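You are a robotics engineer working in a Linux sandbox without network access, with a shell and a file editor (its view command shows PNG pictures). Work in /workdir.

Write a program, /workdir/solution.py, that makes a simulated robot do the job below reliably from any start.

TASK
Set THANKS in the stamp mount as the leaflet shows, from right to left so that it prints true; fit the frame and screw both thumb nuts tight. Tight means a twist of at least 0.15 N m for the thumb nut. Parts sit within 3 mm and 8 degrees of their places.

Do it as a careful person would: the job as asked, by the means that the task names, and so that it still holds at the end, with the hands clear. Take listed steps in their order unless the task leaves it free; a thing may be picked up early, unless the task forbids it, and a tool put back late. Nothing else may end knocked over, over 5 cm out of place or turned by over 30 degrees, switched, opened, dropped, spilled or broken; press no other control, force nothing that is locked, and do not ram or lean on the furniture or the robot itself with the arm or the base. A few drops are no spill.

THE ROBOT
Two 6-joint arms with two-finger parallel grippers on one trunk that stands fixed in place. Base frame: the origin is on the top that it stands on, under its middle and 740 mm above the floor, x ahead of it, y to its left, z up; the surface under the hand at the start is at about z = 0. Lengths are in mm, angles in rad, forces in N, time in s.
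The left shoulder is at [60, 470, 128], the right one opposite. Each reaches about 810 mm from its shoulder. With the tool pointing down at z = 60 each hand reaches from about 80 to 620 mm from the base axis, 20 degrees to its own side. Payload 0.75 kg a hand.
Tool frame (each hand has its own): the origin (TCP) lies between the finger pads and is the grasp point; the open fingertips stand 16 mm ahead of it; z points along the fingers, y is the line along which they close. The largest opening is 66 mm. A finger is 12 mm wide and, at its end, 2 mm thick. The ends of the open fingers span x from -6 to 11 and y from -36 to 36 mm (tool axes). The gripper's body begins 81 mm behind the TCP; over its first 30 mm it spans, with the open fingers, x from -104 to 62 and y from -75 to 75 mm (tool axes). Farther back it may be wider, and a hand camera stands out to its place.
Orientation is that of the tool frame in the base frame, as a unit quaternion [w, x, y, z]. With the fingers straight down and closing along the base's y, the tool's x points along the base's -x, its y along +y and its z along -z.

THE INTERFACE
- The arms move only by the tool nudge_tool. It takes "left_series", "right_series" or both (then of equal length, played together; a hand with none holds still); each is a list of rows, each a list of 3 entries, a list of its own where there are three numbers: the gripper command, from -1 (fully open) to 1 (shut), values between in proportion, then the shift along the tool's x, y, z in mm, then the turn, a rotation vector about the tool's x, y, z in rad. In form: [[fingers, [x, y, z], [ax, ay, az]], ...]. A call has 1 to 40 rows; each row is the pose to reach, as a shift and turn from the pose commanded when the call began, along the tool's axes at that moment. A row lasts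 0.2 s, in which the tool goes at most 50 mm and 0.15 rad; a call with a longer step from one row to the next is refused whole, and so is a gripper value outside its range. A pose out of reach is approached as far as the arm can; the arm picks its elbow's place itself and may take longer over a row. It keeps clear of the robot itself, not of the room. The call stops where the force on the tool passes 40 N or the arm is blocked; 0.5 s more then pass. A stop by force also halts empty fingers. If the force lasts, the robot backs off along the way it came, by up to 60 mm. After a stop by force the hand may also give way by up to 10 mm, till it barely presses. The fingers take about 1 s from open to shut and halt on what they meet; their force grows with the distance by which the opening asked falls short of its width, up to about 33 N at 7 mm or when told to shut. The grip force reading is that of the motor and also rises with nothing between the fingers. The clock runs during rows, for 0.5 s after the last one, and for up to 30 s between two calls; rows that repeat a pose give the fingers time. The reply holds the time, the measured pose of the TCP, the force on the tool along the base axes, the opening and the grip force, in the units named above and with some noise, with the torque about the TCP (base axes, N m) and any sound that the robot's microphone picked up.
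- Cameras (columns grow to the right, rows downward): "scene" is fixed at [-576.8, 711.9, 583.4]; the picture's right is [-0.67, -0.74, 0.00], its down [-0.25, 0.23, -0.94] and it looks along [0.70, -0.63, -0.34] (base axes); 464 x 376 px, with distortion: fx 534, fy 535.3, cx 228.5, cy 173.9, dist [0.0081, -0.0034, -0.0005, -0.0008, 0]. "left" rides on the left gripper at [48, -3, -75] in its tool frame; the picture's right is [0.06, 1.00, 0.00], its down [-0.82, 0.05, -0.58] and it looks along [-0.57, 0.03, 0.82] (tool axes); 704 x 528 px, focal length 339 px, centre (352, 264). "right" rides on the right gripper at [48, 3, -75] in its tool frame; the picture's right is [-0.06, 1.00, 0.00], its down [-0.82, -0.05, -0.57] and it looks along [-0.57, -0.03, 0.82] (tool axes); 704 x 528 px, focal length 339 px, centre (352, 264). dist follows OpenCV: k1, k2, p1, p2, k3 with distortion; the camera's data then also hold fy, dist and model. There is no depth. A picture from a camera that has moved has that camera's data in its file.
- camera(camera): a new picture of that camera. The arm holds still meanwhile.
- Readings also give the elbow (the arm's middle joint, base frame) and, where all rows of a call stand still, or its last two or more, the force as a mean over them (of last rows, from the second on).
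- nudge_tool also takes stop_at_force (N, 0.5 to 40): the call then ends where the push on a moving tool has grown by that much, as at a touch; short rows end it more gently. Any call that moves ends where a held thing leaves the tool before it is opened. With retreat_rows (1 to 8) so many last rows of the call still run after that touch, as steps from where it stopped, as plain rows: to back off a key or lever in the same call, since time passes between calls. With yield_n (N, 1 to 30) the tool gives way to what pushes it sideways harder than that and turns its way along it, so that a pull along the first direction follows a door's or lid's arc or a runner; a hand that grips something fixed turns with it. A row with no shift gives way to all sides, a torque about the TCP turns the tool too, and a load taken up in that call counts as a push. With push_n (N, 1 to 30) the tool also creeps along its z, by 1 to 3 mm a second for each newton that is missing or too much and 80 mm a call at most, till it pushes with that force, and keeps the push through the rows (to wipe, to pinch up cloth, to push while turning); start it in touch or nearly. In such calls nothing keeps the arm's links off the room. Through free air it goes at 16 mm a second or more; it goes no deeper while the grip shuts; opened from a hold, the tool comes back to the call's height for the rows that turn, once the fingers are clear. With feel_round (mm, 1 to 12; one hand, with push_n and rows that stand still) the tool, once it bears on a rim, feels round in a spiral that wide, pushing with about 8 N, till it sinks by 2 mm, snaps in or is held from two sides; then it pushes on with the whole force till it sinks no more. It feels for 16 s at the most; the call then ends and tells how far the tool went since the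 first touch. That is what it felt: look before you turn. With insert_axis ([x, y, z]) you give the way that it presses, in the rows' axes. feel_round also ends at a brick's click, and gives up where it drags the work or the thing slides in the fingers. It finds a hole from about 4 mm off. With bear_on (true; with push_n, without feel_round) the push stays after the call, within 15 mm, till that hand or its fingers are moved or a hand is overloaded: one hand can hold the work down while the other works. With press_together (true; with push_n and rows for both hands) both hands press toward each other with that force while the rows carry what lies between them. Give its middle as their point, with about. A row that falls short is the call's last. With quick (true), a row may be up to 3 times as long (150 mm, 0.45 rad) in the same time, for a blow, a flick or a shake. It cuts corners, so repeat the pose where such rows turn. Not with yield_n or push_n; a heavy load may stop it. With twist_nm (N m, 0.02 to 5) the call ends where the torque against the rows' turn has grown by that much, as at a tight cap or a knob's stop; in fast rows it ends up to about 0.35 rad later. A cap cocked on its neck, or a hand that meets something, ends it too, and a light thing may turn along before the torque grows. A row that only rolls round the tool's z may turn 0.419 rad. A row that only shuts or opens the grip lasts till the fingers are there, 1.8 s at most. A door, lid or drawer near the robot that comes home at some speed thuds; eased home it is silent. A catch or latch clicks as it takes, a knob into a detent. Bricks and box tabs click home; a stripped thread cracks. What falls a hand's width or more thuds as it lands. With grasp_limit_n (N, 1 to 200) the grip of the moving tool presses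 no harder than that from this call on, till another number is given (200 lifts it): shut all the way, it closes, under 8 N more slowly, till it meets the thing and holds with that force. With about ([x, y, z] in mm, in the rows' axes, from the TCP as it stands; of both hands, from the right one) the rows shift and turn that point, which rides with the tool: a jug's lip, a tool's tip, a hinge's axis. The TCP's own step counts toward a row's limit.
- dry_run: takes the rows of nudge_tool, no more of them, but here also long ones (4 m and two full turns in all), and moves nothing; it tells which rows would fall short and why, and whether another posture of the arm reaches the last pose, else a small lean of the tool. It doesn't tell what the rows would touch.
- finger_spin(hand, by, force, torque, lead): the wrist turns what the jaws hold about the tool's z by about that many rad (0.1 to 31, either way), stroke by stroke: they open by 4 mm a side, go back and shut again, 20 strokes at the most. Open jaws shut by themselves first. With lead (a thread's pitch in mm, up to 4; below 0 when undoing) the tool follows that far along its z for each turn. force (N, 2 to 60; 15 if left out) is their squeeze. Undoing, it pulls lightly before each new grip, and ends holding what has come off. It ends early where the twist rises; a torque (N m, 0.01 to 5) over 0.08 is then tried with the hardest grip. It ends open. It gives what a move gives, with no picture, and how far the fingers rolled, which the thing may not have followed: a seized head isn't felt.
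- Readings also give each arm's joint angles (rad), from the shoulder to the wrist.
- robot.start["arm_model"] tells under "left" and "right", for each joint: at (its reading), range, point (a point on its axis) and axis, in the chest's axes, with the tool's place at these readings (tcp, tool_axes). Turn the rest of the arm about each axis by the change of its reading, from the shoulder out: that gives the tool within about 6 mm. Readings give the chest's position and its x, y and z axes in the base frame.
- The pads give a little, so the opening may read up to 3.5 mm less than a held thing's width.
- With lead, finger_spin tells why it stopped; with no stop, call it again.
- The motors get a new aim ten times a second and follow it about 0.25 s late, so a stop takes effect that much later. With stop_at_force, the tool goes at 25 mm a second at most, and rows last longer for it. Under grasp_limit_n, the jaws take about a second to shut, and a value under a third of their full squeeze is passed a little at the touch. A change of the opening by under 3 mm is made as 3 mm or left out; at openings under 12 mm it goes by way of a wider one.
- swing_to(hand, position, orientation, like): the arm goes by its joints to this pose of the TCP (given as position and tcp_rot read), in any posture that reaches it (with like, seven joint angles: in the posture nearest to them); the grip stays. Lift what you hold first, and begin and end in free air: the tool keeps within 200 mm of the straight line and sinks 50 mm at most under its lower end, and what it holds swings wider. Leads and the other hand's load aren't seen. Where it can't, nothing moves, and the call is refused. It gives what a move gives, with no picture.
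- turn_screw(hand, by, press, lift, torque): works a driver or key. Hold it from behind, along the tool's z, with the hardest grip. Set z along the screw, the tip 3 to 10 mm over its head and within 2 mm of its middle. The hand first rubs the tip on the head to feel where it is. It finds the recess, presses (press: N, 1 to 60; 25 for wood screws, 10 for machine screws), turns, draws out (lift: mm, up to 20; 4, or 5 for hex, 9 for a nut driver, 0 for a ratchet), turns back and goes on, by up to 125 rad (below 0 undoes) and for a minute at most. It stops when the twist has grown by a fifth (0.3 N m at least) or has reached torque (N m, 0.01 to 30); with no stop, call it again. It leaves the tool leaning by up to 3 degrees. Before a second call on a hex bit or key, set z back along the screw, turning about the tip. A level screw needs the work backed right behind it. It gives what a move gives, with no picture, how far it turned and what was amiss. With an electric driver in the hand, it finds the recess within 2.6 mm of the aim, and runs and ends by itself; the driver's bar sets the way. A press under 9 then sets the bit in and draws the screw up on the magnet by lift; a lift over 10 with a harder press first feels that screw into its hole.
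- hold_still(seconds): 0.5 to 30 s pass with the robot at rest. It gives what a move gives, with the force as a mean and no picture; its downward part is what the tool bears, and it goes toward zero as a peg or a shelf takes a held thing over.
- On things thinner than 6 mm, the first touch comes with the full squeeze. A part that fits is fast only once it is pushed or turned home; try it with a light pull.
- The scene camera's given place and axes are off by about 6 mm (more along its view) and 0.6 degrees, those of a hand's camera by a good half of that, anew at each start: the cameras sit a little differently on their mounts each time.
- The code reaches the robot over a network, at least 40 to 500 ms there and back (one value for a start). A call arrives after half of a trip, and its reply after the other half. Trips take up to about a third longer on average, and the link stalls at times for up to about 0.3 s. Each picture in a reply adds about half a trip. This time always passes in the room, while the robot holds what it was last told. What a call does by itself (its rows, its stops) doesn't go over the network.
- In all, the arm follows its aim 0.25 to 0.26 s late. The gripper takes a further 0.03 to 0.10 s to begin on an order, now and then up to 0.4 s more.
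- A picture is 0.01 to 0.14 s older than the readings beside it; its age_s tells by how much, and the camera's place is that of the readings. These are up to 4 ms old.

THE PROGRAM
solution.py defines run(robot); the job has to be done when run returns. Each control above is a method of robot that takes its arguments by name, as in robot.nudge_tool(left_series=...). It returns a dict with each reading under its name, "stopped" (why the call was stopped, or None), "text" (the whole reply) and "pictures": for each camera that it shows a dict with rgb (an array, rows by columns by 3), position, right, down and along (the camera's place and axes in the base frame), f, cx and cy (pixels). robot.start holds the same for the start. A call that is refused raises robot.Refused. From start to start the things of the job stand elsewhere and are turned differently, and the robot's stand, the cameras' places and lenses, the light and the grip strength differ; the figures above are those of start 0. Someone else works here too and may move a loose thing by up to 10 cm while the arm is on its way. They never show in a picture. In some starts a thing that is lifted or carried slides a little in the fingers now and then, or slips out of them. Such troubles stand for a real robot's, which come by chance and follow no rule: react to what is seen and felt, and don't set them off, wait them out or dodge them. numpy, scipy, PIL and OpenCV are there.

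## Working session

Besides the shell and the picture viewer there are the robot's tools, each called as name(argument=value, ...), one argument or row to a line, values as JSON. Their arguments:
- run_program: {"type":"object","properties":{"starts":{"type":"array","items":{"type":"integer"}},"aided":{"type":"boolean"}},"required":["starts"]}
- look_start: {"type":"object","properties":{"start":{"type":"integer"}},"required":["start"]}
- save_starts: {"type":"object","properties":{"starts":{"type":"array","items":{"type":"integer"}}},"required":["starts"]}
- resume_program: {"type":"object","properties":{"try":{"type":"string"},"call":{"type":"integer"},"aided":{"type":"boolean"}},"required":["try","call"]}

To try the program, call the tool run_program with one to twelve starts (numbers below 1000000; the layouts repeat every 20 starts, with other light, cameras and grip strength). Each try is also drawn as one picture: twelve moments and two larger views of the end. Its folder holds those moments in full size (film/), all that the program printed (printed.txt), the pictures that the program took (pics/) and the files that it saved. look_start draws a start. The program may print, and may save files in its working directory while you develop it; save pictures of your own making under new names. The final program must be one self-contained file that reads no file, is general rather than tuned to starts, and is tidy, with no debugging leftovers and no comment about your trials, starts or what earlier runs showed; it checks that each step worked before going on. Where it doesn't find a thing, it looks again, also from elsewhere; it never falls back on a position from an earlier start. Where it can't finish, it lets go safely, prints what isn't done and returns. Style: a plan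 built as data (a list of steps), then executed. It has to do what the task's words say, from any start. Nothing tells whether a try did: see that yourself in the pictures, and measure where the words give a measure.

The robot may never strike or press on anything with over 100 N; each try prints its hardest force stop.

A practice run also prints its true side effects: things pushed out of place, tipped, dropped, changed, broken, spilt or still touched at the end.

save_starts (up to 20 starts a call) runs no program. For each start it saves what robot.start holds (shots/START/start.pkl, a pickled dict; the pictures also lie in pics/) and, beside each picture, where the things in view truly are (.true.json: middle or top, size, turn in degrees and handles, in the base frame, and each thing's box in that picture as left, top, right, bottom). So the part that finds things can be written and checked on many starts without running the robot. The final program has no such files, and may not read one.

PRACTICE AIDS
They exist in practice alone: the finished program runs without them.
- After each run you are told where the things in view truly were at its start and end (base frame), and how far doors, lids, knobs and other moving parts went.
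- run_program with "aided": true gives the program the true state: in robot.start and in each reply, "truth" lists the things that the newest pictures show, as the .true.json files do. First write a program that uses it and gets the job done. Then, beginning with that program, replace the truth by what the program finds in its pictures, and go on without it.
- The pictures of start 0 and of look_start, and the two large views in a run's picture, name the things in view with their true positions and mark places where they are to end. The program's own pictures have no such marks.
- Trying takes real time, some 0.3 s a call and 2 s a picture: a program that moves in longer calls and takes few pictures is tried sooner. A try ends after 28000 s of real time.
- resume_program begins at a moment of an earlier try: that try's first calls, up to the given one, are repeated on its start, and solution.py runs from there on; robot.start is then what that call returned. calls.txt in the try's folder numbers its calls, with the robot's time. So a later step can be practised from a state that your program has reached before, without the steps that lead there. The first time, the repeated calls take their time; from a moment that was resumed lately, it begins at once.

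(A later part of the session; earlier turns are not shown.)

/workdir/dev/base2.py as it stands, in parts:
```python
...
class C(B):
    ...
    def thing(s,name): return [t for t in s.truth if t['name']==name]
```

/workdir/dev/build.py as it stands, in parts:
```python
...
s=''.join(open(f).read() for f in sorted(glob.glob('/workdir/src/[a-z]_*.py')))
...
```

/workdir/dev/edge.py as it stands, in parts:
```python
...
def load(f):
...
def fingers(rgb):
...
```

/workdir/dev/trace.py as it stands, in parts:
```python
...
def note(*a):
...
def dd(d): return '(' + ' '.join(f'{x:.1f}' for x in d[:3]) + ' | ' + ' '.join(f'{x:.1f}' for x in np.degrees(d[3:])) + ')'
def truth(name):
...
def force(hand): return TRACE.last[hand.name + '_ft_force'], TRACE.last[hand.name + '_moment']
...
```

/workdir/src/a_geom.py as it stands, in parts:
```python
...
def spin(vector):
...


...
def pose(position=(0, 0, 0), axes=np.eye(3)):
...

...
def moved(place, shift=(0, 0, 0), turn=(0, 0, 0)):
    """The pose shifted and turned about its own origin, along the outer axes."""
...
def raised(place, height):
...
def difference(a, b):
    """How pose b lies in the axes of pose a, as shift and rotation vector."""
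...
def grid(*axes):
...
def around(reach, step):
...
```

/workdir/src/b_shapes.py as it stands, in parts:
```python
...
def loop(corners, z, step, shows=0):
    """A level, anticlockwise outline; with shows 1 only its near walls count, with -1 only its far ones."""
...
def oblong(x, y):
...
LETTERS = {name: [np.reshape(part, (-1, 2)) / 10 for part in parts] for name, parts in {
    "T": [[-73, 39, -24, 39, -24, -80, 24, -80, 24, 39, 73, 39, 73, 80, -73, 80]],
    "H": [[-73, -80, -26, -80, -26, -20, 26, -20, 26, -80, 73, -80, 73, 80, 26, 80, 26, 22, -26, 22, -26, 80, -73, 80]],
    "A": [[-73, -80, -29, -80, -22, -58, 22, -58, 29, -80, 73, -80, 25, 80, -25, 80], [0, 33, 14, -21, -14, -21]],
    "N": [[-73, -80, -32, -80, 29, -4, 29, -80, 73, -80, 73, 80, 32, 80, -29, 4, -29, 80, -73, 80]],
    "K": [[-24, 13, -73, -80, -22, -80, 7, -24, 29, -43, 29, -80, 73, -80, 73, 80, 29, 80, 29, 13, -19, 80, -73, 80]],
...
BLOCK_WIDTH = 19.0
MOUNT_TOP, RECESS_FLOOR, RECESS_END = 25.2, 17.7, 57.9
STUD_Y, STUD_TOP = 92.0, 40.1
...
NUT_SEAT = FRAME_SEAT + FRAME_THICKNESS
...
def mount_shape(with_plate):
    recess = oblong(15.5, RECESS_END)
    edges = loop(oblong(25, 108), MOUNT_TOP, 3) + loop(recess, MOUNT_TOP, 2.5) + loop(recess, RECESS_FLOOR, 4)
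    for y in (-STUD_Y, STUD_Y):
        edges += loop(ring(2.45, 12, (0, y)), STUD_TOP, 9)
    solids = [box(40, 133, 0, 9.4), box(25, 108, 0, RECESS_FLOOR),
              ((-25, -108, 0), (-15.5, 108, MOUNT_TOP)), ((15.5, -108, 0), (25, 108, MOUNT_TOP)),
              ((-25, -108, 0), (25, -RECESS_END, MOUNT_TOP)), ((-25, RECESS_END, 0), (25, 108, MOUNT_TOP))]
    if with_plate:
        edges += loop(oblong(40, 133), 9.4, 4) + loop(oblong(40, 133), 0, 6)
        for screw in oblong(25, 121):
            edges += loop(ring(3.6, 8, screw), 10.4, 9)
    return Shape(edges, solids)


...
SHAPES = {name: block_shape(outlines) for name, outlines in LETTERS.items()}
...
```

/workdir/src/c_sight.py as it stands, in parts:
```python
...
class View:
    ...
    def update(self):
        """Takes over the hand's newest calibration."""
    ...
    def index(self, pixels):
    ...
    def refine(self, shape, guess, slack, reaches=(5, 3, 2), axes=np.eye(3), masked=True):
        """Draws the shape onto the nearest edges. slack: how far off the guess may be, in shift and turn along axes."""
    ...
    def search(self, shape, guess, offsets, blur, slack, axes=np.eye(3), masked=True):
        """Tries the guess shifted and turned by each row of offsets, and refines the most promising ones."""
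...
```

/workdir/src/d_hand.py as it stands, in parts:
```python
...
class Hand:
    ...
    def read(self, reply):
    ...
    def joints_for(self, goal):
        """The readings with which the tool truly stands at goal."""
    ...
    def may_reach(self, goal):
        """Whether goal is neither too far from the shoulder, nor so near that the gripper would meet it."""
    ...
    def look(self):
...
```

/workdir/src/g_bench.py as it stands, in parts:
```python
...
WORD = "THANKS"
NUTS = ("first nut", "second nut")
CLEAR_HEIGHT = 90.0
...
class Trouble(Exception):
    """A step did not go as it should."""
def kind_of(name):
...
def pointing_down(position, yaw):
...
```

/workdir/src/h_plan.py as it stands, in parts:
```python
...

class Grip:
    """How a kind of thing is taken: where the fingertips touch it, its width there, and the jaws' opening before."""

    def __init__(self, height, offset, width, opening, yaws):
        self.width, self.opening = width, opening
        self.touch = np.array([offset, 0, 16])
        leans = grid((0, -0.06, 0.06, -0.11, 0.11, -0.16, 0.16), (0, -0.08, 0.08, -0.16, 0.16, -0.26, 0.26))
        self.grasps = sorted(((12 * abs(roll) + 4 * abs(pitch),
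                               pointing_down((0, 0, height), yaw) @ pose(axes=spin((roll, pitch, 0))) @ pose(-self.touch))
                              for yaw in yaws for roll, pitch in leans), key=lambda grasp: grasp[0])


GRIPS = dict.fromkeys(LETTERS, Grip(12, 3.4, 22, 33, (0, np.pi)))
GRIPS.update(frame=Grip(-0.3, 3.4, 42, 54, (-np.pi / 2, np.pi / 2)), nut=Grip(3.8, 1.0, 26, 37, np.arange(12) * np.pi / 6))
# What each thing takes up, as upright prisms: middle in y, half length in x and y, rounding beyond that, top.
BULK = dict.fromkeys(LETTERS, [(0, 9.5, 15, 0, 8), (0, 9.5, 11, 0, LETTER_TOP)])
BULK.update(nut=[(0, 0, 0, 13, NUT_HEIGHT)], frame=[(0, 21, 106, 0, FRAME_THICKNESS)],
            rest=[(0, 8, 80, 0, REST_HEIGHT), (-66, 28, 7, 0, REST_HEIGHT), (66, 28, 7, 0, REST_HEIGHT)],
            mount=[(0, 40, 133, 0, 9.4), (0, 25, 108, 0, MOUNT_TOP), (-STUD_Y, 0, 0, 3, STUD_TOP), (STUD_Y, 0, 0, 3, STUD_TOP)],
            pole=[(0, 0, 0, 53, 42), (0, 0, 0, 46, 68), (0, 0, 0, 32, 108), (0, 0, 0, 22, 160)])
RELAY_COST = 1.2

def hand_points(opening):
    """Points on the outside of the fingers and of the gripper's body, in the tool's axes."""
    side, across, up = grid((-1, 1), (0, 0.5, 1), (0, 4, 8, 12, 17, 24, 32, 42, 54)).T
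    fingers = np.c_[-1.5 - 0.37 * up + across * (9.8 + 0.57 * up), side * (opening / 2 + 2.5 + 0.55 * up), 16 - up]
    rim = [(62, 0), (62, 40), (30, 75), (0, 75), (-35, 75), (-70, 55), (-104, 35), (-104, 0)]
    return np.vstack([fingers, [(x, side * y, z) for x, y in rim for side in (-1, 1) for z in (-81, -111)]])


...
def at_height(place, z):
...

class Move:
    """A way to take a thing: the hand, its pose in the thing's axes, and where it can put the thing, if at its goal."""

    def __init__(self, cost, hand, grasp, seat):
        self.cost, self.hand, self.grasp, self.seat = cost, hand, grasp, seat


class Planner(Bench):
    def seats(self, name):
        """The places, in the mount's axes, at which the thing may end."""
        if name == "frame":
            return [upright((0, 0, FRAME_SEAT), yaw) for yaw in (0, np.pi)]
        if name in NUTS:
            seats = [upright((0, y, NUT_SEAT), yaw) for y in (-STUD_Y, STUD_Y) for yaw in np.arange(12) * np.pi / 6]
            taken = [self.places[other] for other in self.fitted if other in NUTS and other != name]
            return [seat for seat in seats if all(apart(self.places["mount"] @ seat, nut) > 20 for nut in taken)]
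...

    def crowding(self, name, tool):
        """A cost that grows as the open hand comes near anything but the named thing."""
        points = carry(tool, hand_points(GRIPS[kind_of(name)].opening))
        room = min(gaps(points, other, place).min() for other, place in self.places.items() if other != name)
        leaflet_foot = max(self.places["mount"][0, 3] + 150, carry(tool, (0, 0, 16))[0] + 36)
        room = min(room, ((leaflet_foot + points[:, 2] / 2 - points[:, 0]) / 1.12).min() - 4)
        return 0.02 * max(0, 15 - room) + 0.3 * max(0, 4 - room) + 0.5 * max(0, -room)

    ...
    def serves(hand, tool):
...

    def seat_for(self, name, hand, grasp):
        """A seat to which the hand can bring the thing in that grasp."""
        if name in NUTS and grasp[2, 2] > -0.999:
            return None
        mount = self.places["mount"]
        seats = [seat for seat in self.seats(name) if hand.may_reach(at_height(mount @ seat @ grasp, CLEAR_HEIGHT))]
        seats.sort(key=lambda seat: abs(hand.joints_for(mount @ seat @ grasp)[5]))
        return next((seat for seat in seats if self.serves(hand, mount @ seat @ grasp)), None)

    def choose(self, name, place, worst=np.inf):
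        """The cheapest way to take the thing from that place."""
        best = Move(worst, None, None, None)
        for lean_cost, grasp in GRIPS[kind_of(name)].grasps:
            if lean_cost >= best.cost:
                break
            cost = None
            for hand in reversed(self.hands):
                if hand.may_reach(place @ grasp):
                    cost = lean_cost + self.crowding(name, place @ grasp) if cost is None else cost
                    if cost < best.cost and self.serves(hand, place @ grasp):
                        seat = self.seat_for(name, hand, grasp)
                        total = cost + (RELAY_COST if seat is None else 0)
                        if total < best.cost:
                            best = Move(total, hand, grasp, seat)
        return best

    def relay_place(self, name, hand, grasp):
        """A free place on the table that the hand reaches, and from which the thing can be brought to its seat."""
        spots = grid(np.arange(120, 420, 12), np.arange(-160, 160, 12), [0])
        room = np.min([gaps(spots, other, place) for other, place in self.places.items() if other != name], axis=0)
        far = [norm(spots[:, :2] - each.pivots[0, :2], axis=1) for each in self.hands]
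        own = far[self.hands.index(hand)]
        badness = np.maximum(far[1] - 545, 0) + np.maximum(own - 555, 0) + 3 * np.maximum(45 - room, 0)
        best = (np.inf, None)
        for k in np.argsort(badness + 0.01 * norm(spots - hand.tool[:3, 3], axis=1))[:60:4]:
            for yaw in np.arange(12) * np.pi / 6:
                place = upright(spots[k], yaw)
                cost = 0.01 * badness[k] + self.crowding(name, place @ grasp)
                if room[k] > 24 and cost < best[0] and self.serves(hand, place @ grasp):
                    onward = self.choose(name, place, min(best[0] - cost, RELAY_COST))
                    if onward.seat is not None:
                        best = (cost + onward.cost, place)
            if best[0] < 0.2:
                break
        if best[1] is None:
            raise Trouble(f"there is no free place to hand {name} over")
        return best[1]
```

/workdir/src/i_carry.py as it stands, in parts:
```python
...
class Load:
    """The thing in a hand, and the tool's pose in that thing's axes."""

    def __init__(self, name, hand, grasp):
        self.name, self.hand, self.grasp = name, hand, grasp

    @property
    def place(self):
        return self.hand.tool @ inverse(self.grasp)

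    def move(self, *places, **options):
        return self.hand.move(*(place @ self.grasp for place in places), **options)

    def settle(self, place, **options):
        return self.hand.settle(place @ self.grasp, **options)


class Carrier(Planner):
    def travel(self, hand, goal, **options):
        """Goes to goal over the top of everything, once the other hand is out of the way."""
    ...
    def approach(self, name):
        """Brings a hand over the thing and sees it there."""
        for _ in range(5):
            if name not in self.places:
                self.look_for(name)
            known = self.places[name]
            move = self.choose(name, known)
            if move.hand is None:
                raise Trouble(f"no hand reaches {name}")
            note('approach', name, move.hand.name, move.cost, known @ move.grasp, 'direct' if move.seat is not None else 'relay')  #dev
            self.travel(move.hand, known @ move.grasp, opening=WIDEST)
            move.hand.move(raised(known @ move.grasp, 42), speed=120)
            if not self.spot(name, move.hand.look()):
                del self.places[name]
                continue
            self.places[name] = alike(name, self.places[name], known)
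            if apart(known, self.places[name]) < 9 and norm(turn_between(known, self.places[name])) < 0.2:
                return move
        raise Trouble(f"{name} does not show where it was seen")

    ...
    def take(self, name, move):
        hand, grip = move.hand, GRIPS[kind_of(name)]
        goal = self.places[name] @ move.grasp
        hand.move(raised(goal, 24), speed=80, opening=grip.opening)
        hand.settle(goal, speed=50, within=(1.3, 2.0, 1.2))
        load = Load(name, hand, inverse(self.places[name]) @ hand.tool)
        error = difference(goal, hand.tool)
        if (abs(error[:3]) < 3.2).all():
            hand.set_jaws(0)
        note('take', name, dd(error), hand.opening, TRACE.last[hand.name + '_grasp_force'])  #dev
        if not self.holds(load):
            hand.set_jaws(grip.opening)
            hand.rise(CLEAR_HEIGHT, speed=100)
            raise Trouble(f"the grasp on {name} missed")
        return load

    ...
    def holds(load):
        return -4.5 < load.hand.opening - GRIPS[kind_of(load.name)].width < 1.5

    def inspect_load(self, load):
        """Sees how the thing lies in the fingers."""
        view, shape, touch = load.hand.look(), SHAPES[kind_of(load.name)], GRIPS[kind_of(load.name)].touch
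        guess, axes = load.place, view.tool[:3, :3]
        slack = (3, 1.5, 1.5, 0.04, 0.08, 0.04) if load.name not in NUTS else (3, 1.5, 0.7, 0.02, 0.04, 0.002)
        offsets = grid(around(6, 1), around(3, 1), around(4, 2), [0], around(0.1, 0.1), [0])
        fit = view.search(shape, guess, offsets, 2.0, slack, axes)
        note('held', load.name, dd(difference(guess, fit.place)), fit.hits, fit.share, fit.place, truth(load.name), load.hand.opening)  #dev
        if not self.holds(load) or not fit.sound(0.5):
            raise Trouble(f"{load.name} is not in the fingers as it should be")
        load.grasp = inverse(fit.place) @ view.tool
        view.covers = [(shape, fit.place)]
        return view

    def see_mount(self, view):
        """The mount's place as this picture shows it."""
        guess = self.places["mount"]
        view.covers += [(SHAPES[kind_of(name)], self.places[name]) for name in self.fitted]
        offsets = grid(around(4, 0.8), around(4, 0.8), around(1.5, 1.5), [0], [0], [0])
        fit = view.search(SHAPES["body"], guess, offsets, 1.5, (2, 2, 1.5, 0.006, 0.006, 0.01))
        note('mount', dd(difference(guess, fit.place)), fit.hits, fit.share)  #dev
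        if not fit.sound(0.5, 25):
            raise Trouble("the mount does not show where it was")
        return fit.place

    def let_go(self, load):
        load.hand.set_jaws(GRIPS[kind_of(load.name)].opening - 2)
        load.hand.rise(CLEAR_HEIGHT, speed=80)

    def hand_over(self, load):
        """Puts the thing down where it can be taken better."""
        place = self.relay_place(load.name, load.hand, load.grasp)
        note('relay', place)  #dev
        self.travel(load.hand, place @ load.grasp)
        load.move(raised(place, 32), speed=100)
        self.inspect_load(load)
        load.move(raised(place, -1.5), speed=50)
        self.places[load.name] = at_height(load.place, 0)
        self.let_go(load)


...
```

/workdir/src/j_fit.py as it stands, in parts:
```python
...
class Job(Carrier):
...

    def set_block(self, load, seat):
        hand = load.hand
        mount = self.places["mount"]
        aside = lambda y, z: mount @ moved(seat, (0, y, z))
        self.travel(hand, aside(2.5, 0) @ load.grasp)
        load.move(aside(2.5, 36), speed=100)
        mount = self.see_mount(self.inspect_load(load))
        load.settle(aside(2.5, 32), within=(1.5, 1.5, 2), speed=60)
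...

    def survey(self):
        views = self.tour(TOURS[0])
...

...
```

View /tmp/v.png

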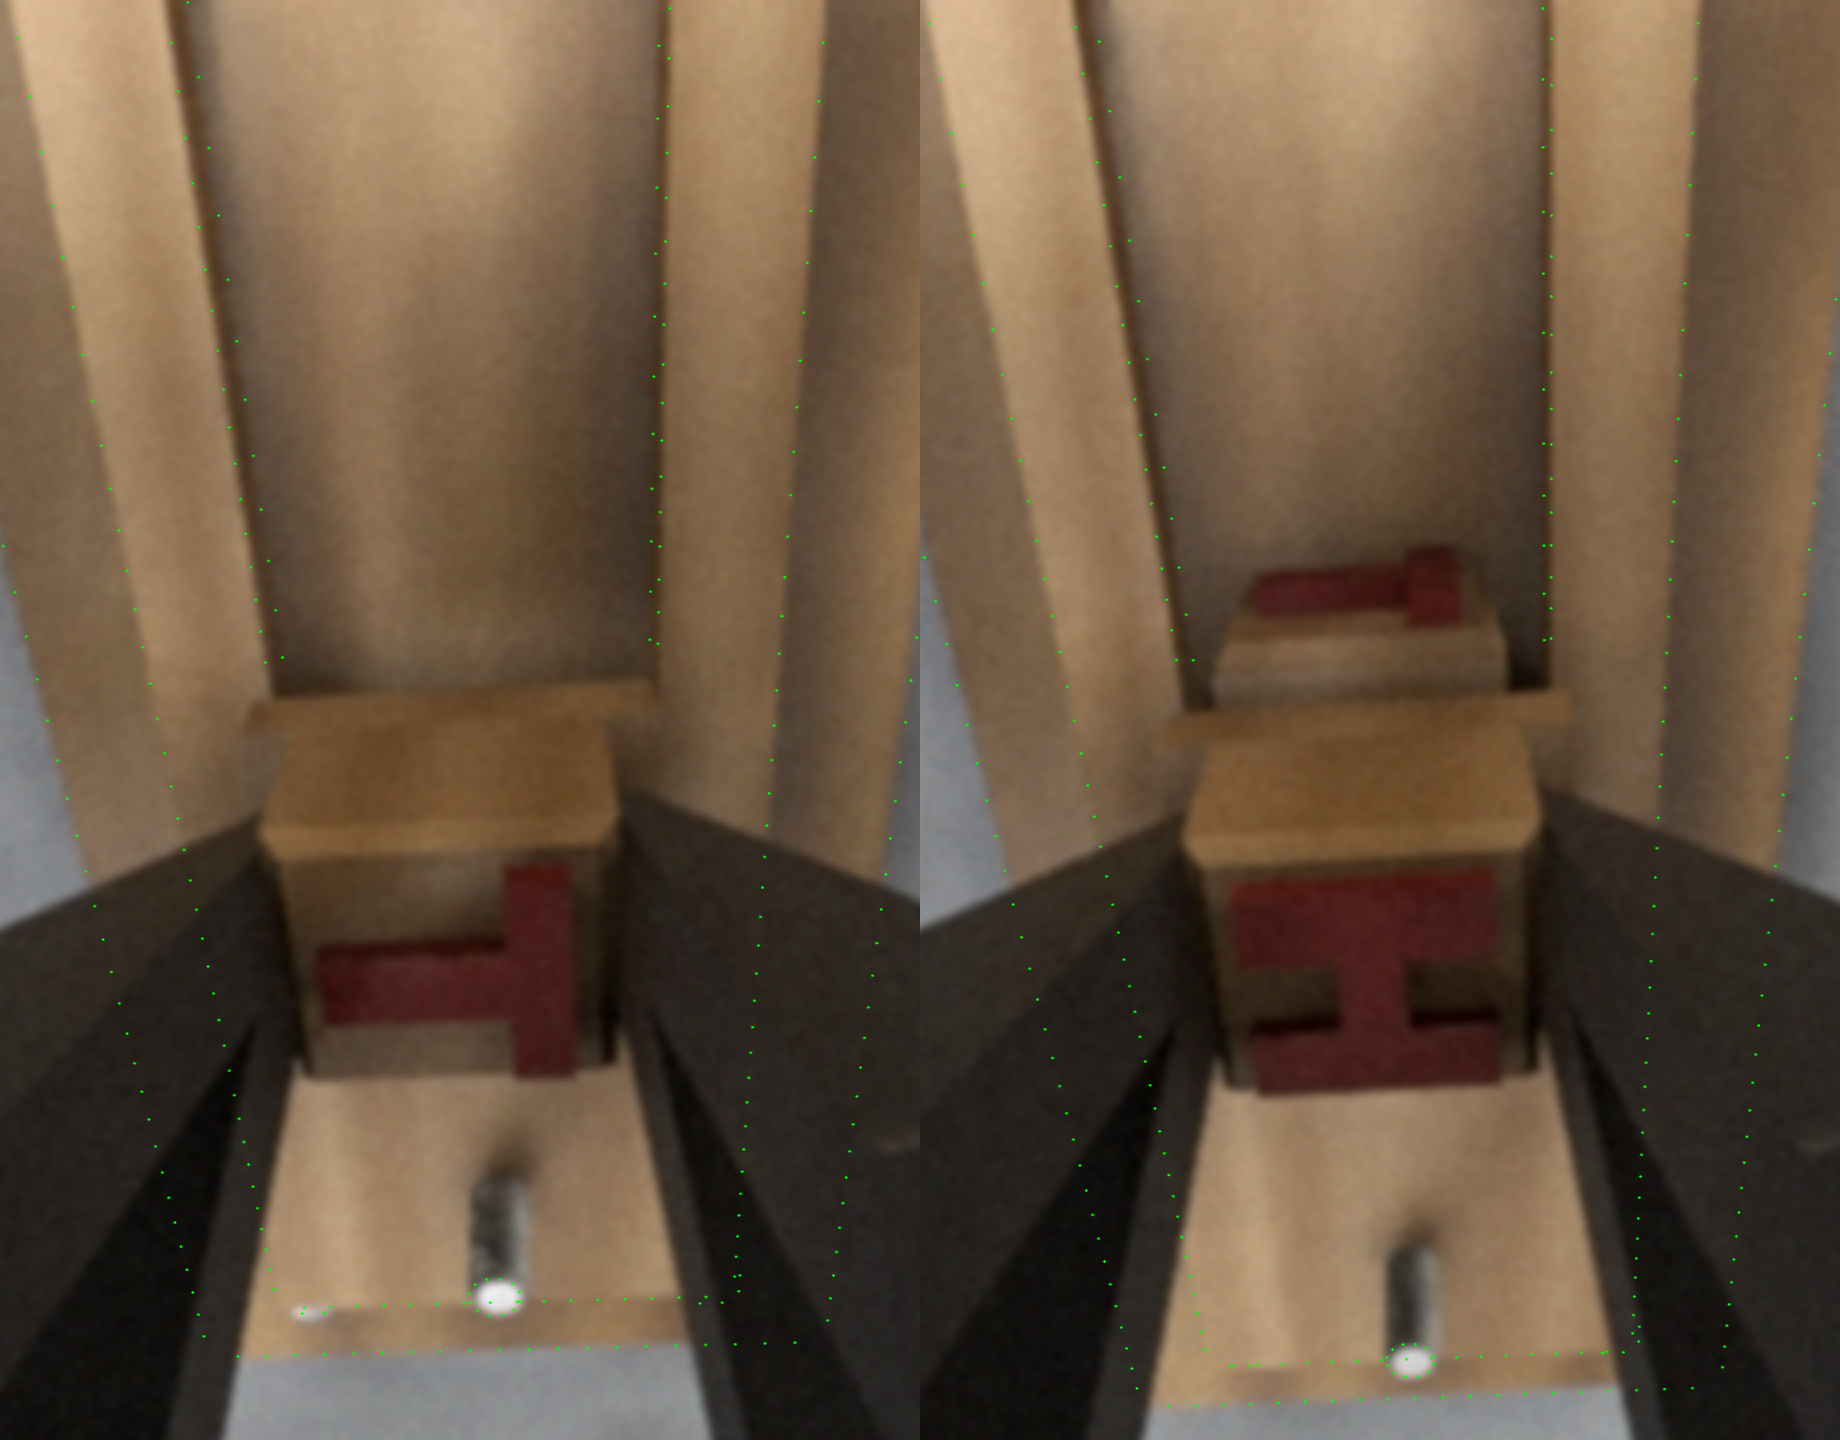

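```bash
cd /workdir && cat > dev/ed.py <<'E'
def sub(f,a,b,n=1):
    f='/workdir/src/'+f; s=open(f).read(); assert a in s,(f,a); open(f,'w').write(s.replace(a,b) if n==0 else s.replace(a,b,n))
def between(f,a,b,new):
    """replace from marker a up to (not incl.) marker b (None: end)"""
    f='/workdir/src/'+f; s=open(f).read(); i=s.index(a); j=len(s) if b is None else s.index(b,i); open(f,'w').write(s[:i]+new+s[j:])
E
python3 - <<'E'
exec(open('/workdir/dev/ed.py').read())
sub('b_shapes.py',''' + loop(recess, MOUNT_TOP, 2.5) + loop(recess, RECESS_FLOOR, 4)''',''' + loop(oblong(15.5, RECESS_END), MOUNT_TOP, 2.5)''')
sub('b_shapes.py','''    recess = oblong(15.5, RECESS_END)
''','')
between('h_plan.py','class Grip:','# What each thing takes','''class Grip:
    """A way to hold a thing: the tool's pose in the thing's axes, and the thing's width between the fingers."""

    def __init__(self, cost, grasp, width):
        self.cost, self.grasp, self.width, self.opening = cost, grasp, width, width + 11


def grips(height, offset, width, yaws):
    """Grips from above, upright and leaning, with the fingertips at that height on the thing."""
    leans = grid((0, -0.06, 0.06, -0.11, 0.11, -0.16, 0.16), (0, -0.08, 0.08, -0.16, 0.16, -0.26, 0.26))
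    return [Grip(12 * abs(roll) + 4 * abs(pitch),
                 pointing_down((0, 0, height), yaw) @ pose(axes=spin((roll, pitch, 0))) @ pose((-offset, 0, -16)), width)
            for yaw in yaws for roll, pitch in leans]


ALONG, ACROSS = (0, np.pi), (-np.pi / 2, np.pi / 2)
GRIPS = dict.fromkeys(LETTERS, grips(12, 3.4, 22, ALONG) + grips(12, 3.4, BLOCK_WIDTH, ACROSS))
GRIPS.update(frame=grips(-0.3, 3.4, 42, ACROSS), nut=grips(3.8, 1.0, 26, np.arange(12) * np.pi / 6))
''')
between('h_plan.py','class Move:','class Planner','''class Move:
    """A way to take a thing: the hand, its grip, and where it can put the thing, if at its goal."""

    def __init__(self, cost, hand, grip, seat):
        self.cost, self.hand, self.grip, self.seat = cost, hand, grip, seat


''')
sub('h_plan.py','def crowding(self, name, tool):','def crowding(self, name, tool, opening):')
sub('h_plan.py','hand_points(GRIPS[kind_of(name)].opening)','hand_points(opening)')
between('h_plan.py','    def seat_for','    def relay_place','''    def seat_for(self, name, hand, grip):
        """A seat to which the hand can bring the thing in that grip."""
        if grip.width == BLOCK_WIDTH or name in NUTS and grip.cost > 0:
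            return None
        tools = [(seat, self.places["mount"] @ seat @ grip.grasp) for seat in self.seats(name)]
        tools = [(seat, tool) for seat, tool in tools if hand.may_reach(at_height(tool, CLEAR_HEIGHT))]
        tools.sort(key=lambda pair: abs(hand.joints_for(pair[1])[5]))
        return next((seat for seat, tool in tools if self.serves(hand, tool)), None)

    def choose(self, name, place, worst=np.inf):
        """The cheapest way to take the thing from that place."""
        best = Move(worst, None, None, None)
        for grip in sorted(GRIPS[kind_of(name)], key=lambda grip: grip.cost):
            if grip.cost >= best.cost:
                break
            tool = place @ grip.grasp
            hands = [hand for hand in reversed(self.hands) if hand.may_reach(tool)]
            cost = grip.cost + self.crowding(name, tool, grip.opening) if hands else np.inf
            for hand in hands:
                if cost < best.cost and self.serves(hand, tool):
                    seat = self.seat_for(name, hand, grip)
                    total = cost + (RELAY_COST if seat is None else 0)
                    if total < best.cost:
                        best = Move(total, hand, grip, seat)
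        return best

''')
sub('h_plan.py','def relay_place(self, name, hand, grasp):','def relay_place(self, name, hand, grasp, opening):')
sub('h_plan.py','self.crowding(name, place @ grasp)','self.crowding(name, place @ grasp, opening)')
sub('i_carry.py','''    """The thing in a hand, and the tool's pose in that thing's axes."""

    def __init__(self, name, hand, grasp):
        self.name, self.hand, self.grasp = name, hand, grasp
''','''    """The thing in a hand, the grip that was meant, and the tool's pose in that thing's axes as last seen."""

    def __init__(self, name, hand, grip, grasp):
        self.name, self.hand, self.grip, self.grasp = name, hand, grip, grasp
''')
sub('i_carry.py','move.grasp','move.grip.grasp',0)
sub('i_carry.py','hand, grip = move.hand, GRIPS[kind_of(name)]','hand, grip = move.hand, move.grip')
sub('i_carry.py','self.places[name] @ move.grip.grasp','self.places[name] @ grip.grasp')
sub('i_carry.py','Load(name, hand, inverse','Load(name, hand, grip, inverse')
sub('i_carry.py','GRIPS[kind_of(load.name)].width','load.grip.width')
sub('i_carry.py','GRIPS[kind_of(load.name)].opening - 2','load.grip.opening - 2')
sub('i_carry.py','view, shape, touch = load.hand.look(), SHAPES[kind_of(load.name)], GRIPS[kind_of(load.name)].touch','view, shape = load.hand.look(), SHAPES[kind_of(load.name)]')
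sub('i_carry.py','self.relay_place(load.name, load.hand, load.grasp)','self.relay_place(load.name, load.hand, load.grasp, load.grip.opening)')
between('i_carry.py','''        offsets = grid(around(4, 0.8)''','''        note('mount', dd''','''        offsets = grid(around(4, 0.8), around(4, 0.8), around(1.5, 1.5), [0], [0], [0])
        fit = view.search(SHAPES["mount"], guess, offsets, 1.5, (2, 2, 1.5, 0.003, 0.003, 0.01))
        fit = view.refine(SHAPES["body"], fit.place, (1, 1, 0.5, 0.002, 0.002, 0.01), (3, 2, 2))
''')
between('j_fit.py','    def set_block','    def survey','''    def lower(self, load, place, step):
        """Lowers the thing toward place in steps so short that it never presses hard. Gives how far above it stops."""
        gap = load.place[2, 3] - place[2, 3]
        while gap > 0.7:
            load.move(raised(place, max(gap - step, -1)), speed=25, pressing=True)
            before, gap = gap, load.place[2, 3] - place[2, 3]
            note('  lower', dd(difference(place, load.place)), force(load.hand)[0], truth(load.name))  #dev
            if before - gap < 0.9:
                break
        return gap

    def set_block(self, load, seat):
        hand = load.hand
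        mount = self.places["mount"]
        aside = lambda y, z: mount @ moved(seat, (0, y, z))
        rim = MOUNT_TOP - RECESS_FLOOR
        gap = 0.3 if load.name == WORD[-1] else 3.5
        self.travel(hand, aside(3.5, 0) @ load.grasp)
        load.move(aside(3.5, 36), speed=100)
        mount = self.see_mount(self.inspect_load(load))
        for attempt in range(8):
            if attempt == 0:
                load.move(aside(3.5, 31), aside(3.5, rim + 8), speed=50)
            load.move(aside(gap, rim + 3.5), speed=40)
            mount = self.see_mount(self.inspect_load(load))
            if self.lower(load, aside(gap, 2.5), 3.2) < 2.2:
                break
        else:
            raise Trouble(f"{load.name} does not go into the recess")
        load.move(aside(-2.5, 1.5), speed=20, pressing=True)
        rel = lambda t: note(t, dd(difference(mount @ seat, load.place)), force(hand), truth(load.name))  #dev
        rel('slid')  #dev
        load.move(aside(-0.7, -1.2), speed=20, pressing=True)
        rel('down')  #dev
        self.places[load.name] = self.places["mount"] @ seat
        self.let_go(load)
        view = hand.look()
        mount = self.see_mount(view)
        view.covers.append((SHAPES["body"], mount))
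        fit = view.refine(SHAPES[load.name], mount @ seat, (2, 2, 0.5, 0.01, 0.01, 0.03))
        note('SET', load.name, dd(difference(mount @ seat, fit.place)), fit.hits, fit.share, truth(load.name), truth('mount'))  #dev

    def set_frame(self, load, seat):
        hand = load.hand
        mount = self.places["mount"]
        above = lambda z: mount @ raised(seat, z)
        self.travel(hand, above(0) @ load.grasp)
        load.move(above(32), speed=80)
        mount = self.see_mount(self.inspect_load(load))
        for attempt in range(6):
            load.move(above(23), speed=40)
            mount = self.see_mount(self.inspect_load(load))
            if self.lower(load, above(0), 2.6) < 2:
                break
            self.inspect_load(load)
        self.see_mount(self.inspect_load(load))
        rel = lambda t: note(t, dd(difference(mount @ seat, load.place)), force(hand), truth(load.name))  #dev
        rel('seen')  #dev
        self.places[load.name] = self.places["mount"] @ seat
        self.let_go(load)
        view = hand.look()
        mount = self.see_mount(view)
        fit = view.refine(SHAPES[load.name], mount @ seat, (3, 3, 2, 0.05, 0.05, 0.05))
        note('SET', load.name, dd(difference(mount @ seat, fit.place)), fit.hits, fit.share, truth(load.name), truth('mount'))  #dev

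    def set_nut(self, load, seat):
        hand = load.hand
        mount = self.places["mount"]
        top = STUD_TOP - NUT_SEAT
        above = lambda z: mount @ raised(seat, z)
        self.travel(hand, above(0) @ load.grasp)
        load.move(above(top + 26), speed=80)
        mount = self.see_mount(self.inspect_load(load))
        load.move(above(top + 4), speed=40)
        mount = self.see_mount(self.inspect_load(load))
        self.lower(load, above(0), 2.6)
        mount = self.see_mount(self.inspect_load(load))
        raise Trouble("not written")

''')
E
sed -i 's/m\.grasp/m.grip.grasp/g; s/relay_place(name,m.hand,m.grip.grasp)/relay_place(name,m.hand,m.grip.grasp,m.grip.opening)/' dev/t_plan.py && time python3 dev/t_plan.py && python3 dev/build.py --last 9
```

```text
0 1s T:r0.0 H:r0.8[0,-9] A:r1.0[0,-15] N:r0.8[0,-9] K:l0.3[0,-5] S:r0.0 frame:r0.0 first:r0.0 secon:r0.0
1 0s T:r0.0 H:r0.0 A:r0.2 N:r0.0 K:l0.0 S:r0.9[0,9] frame:r0.0 first:l0.0 secon:r0.0
2 2s T:l1.2>(240,44)r0.0 H:r0.2 A:r0.0 N:r0.0 K:l0.5[0,5] S:l0.0 frame:r0.0 first:r0.0 secon:r1.5[0,-5]>(240,8)r0.0
3 1s T:l1.2>(144,68)r0.0 H:r0.0 A:r0.7[0,-9] N:r0.0 K:r0.5[0,-5] S:r0.0 frame:r0.0 first:r0.0 secon:r0.0
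4 1s T:r0.0 H:r0.0 A:r0.0 N:r0.4[0,5] K:r0.0 S:r1.0[0,15] frame:r0.0 first:l0.0 secon:r0.0
5 1s T:r0.0 H:r0.0 A:r1.0[0,-15] N:r0.0 K:l0.6[0,9] S:r0.6[0,9] frame:r0.0 first:r0.0 secon:r0.0
6 1s T:r1.0[0,-15] H:r0.6[0,9] A:r0.7[0,-9] N:r0.0 K:r0.0 S:r0.0 frame:r0.0 first:r0.0 secon:r0.0
7 2s T:l1.2>(168,56)r0.0 H:r0.0 A:l1.0[0,-15] N:r0.1 K:r0.2 S:r0.0 frame:r0.0 first:l2.2[0,15]>(168,56)r0.0 secon:r0.0
8 1s T:r0.0 H:r0.2 A:r0.0 N:r1.2>(372,-160)r0.0 K:r0.0 S:r0.0 frame:r0.0 first:r0.1 secon:r0.0
9 1s T:r0.2 H:r0.0 A:l1.0[0,-15] N:r0.0 K:l0.3[0,5] S:r0.1 frame:r0.0 first:l0.0 secon:r0.0
10 0s T:r0.0 H:r0.0 A:l1.0[0,15] N:r0.0 K:r0.0 frame:r0.0 first:l0.0 secon:r0.0
11 1s T:r0.5[0,-5] H:r0.2 A:l1.0[0,-15] N:r0.0 K:r0.0 S:r0.0 frame:r0.0 first:l0.0 secon:r0.0
12 1s T:r0.0 H:r1.0[0,15] A:l1.3>(312,8)r0.0 N:r0.0 K:r0.0 S:r0.2 frame:r0.0 first:r0.0 secon:r0.0
13 1s T:l1.2>(192,56)r0.0 H:l1.2>(192,56)r0.0 A:l1.0[0,-15] N:r0.0 K:r0.1 S:r0.0 frame:r0.0 first:l0.0 secon:r0.0
14 1s T:l1.2>(240,44)r0.0 H:r0.0 A:r0.3[0,5] N:r0.0 K:r0.0 S:r0.1 frame:r0.0 first:r0.0 secon:r0.0
15 1s T:l1.2>(228,56)r0.0 H:r0.0 A:l1.2>(228,56)r0.0 N:r0.1 K:r0.1 S:r0.0 frame:r0.0 first:r0.0 secon:r0.0
16 1s T:r0.0 H:r0.0 A:l1.0[0,-15] N:r0.0 K:l0.3[0,-5] S:r0.0 frame:r0.0 first:l0.0 secon:r0.0
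17 2s T:r0.0 H:r0.0 A:r0.0 N:r0.0 K:r0.0 S:r0.0 frame:r0.0 first:l1.2>(240,44)r0.0 secon:r0.0
18 1s T:r0.0 H:r0.0 A:l1.2>(180,56)r0.0 N:r0.1 K:l0.3[0,-5] S:r0.8[0,-9] frame:r0.0 first:l0.0 secon:r0.0
19 1s T:r0.0 H:r0.0 A:l1.0[0,-15] N:r0.0 K:l0.3[0,-5] S:r0.3[0,5] frame:r0.0 first:r0.0 secon:r0.0
1304 lines
real	0m20.286s
user	0m19.976s
sys	0m0.276s
```

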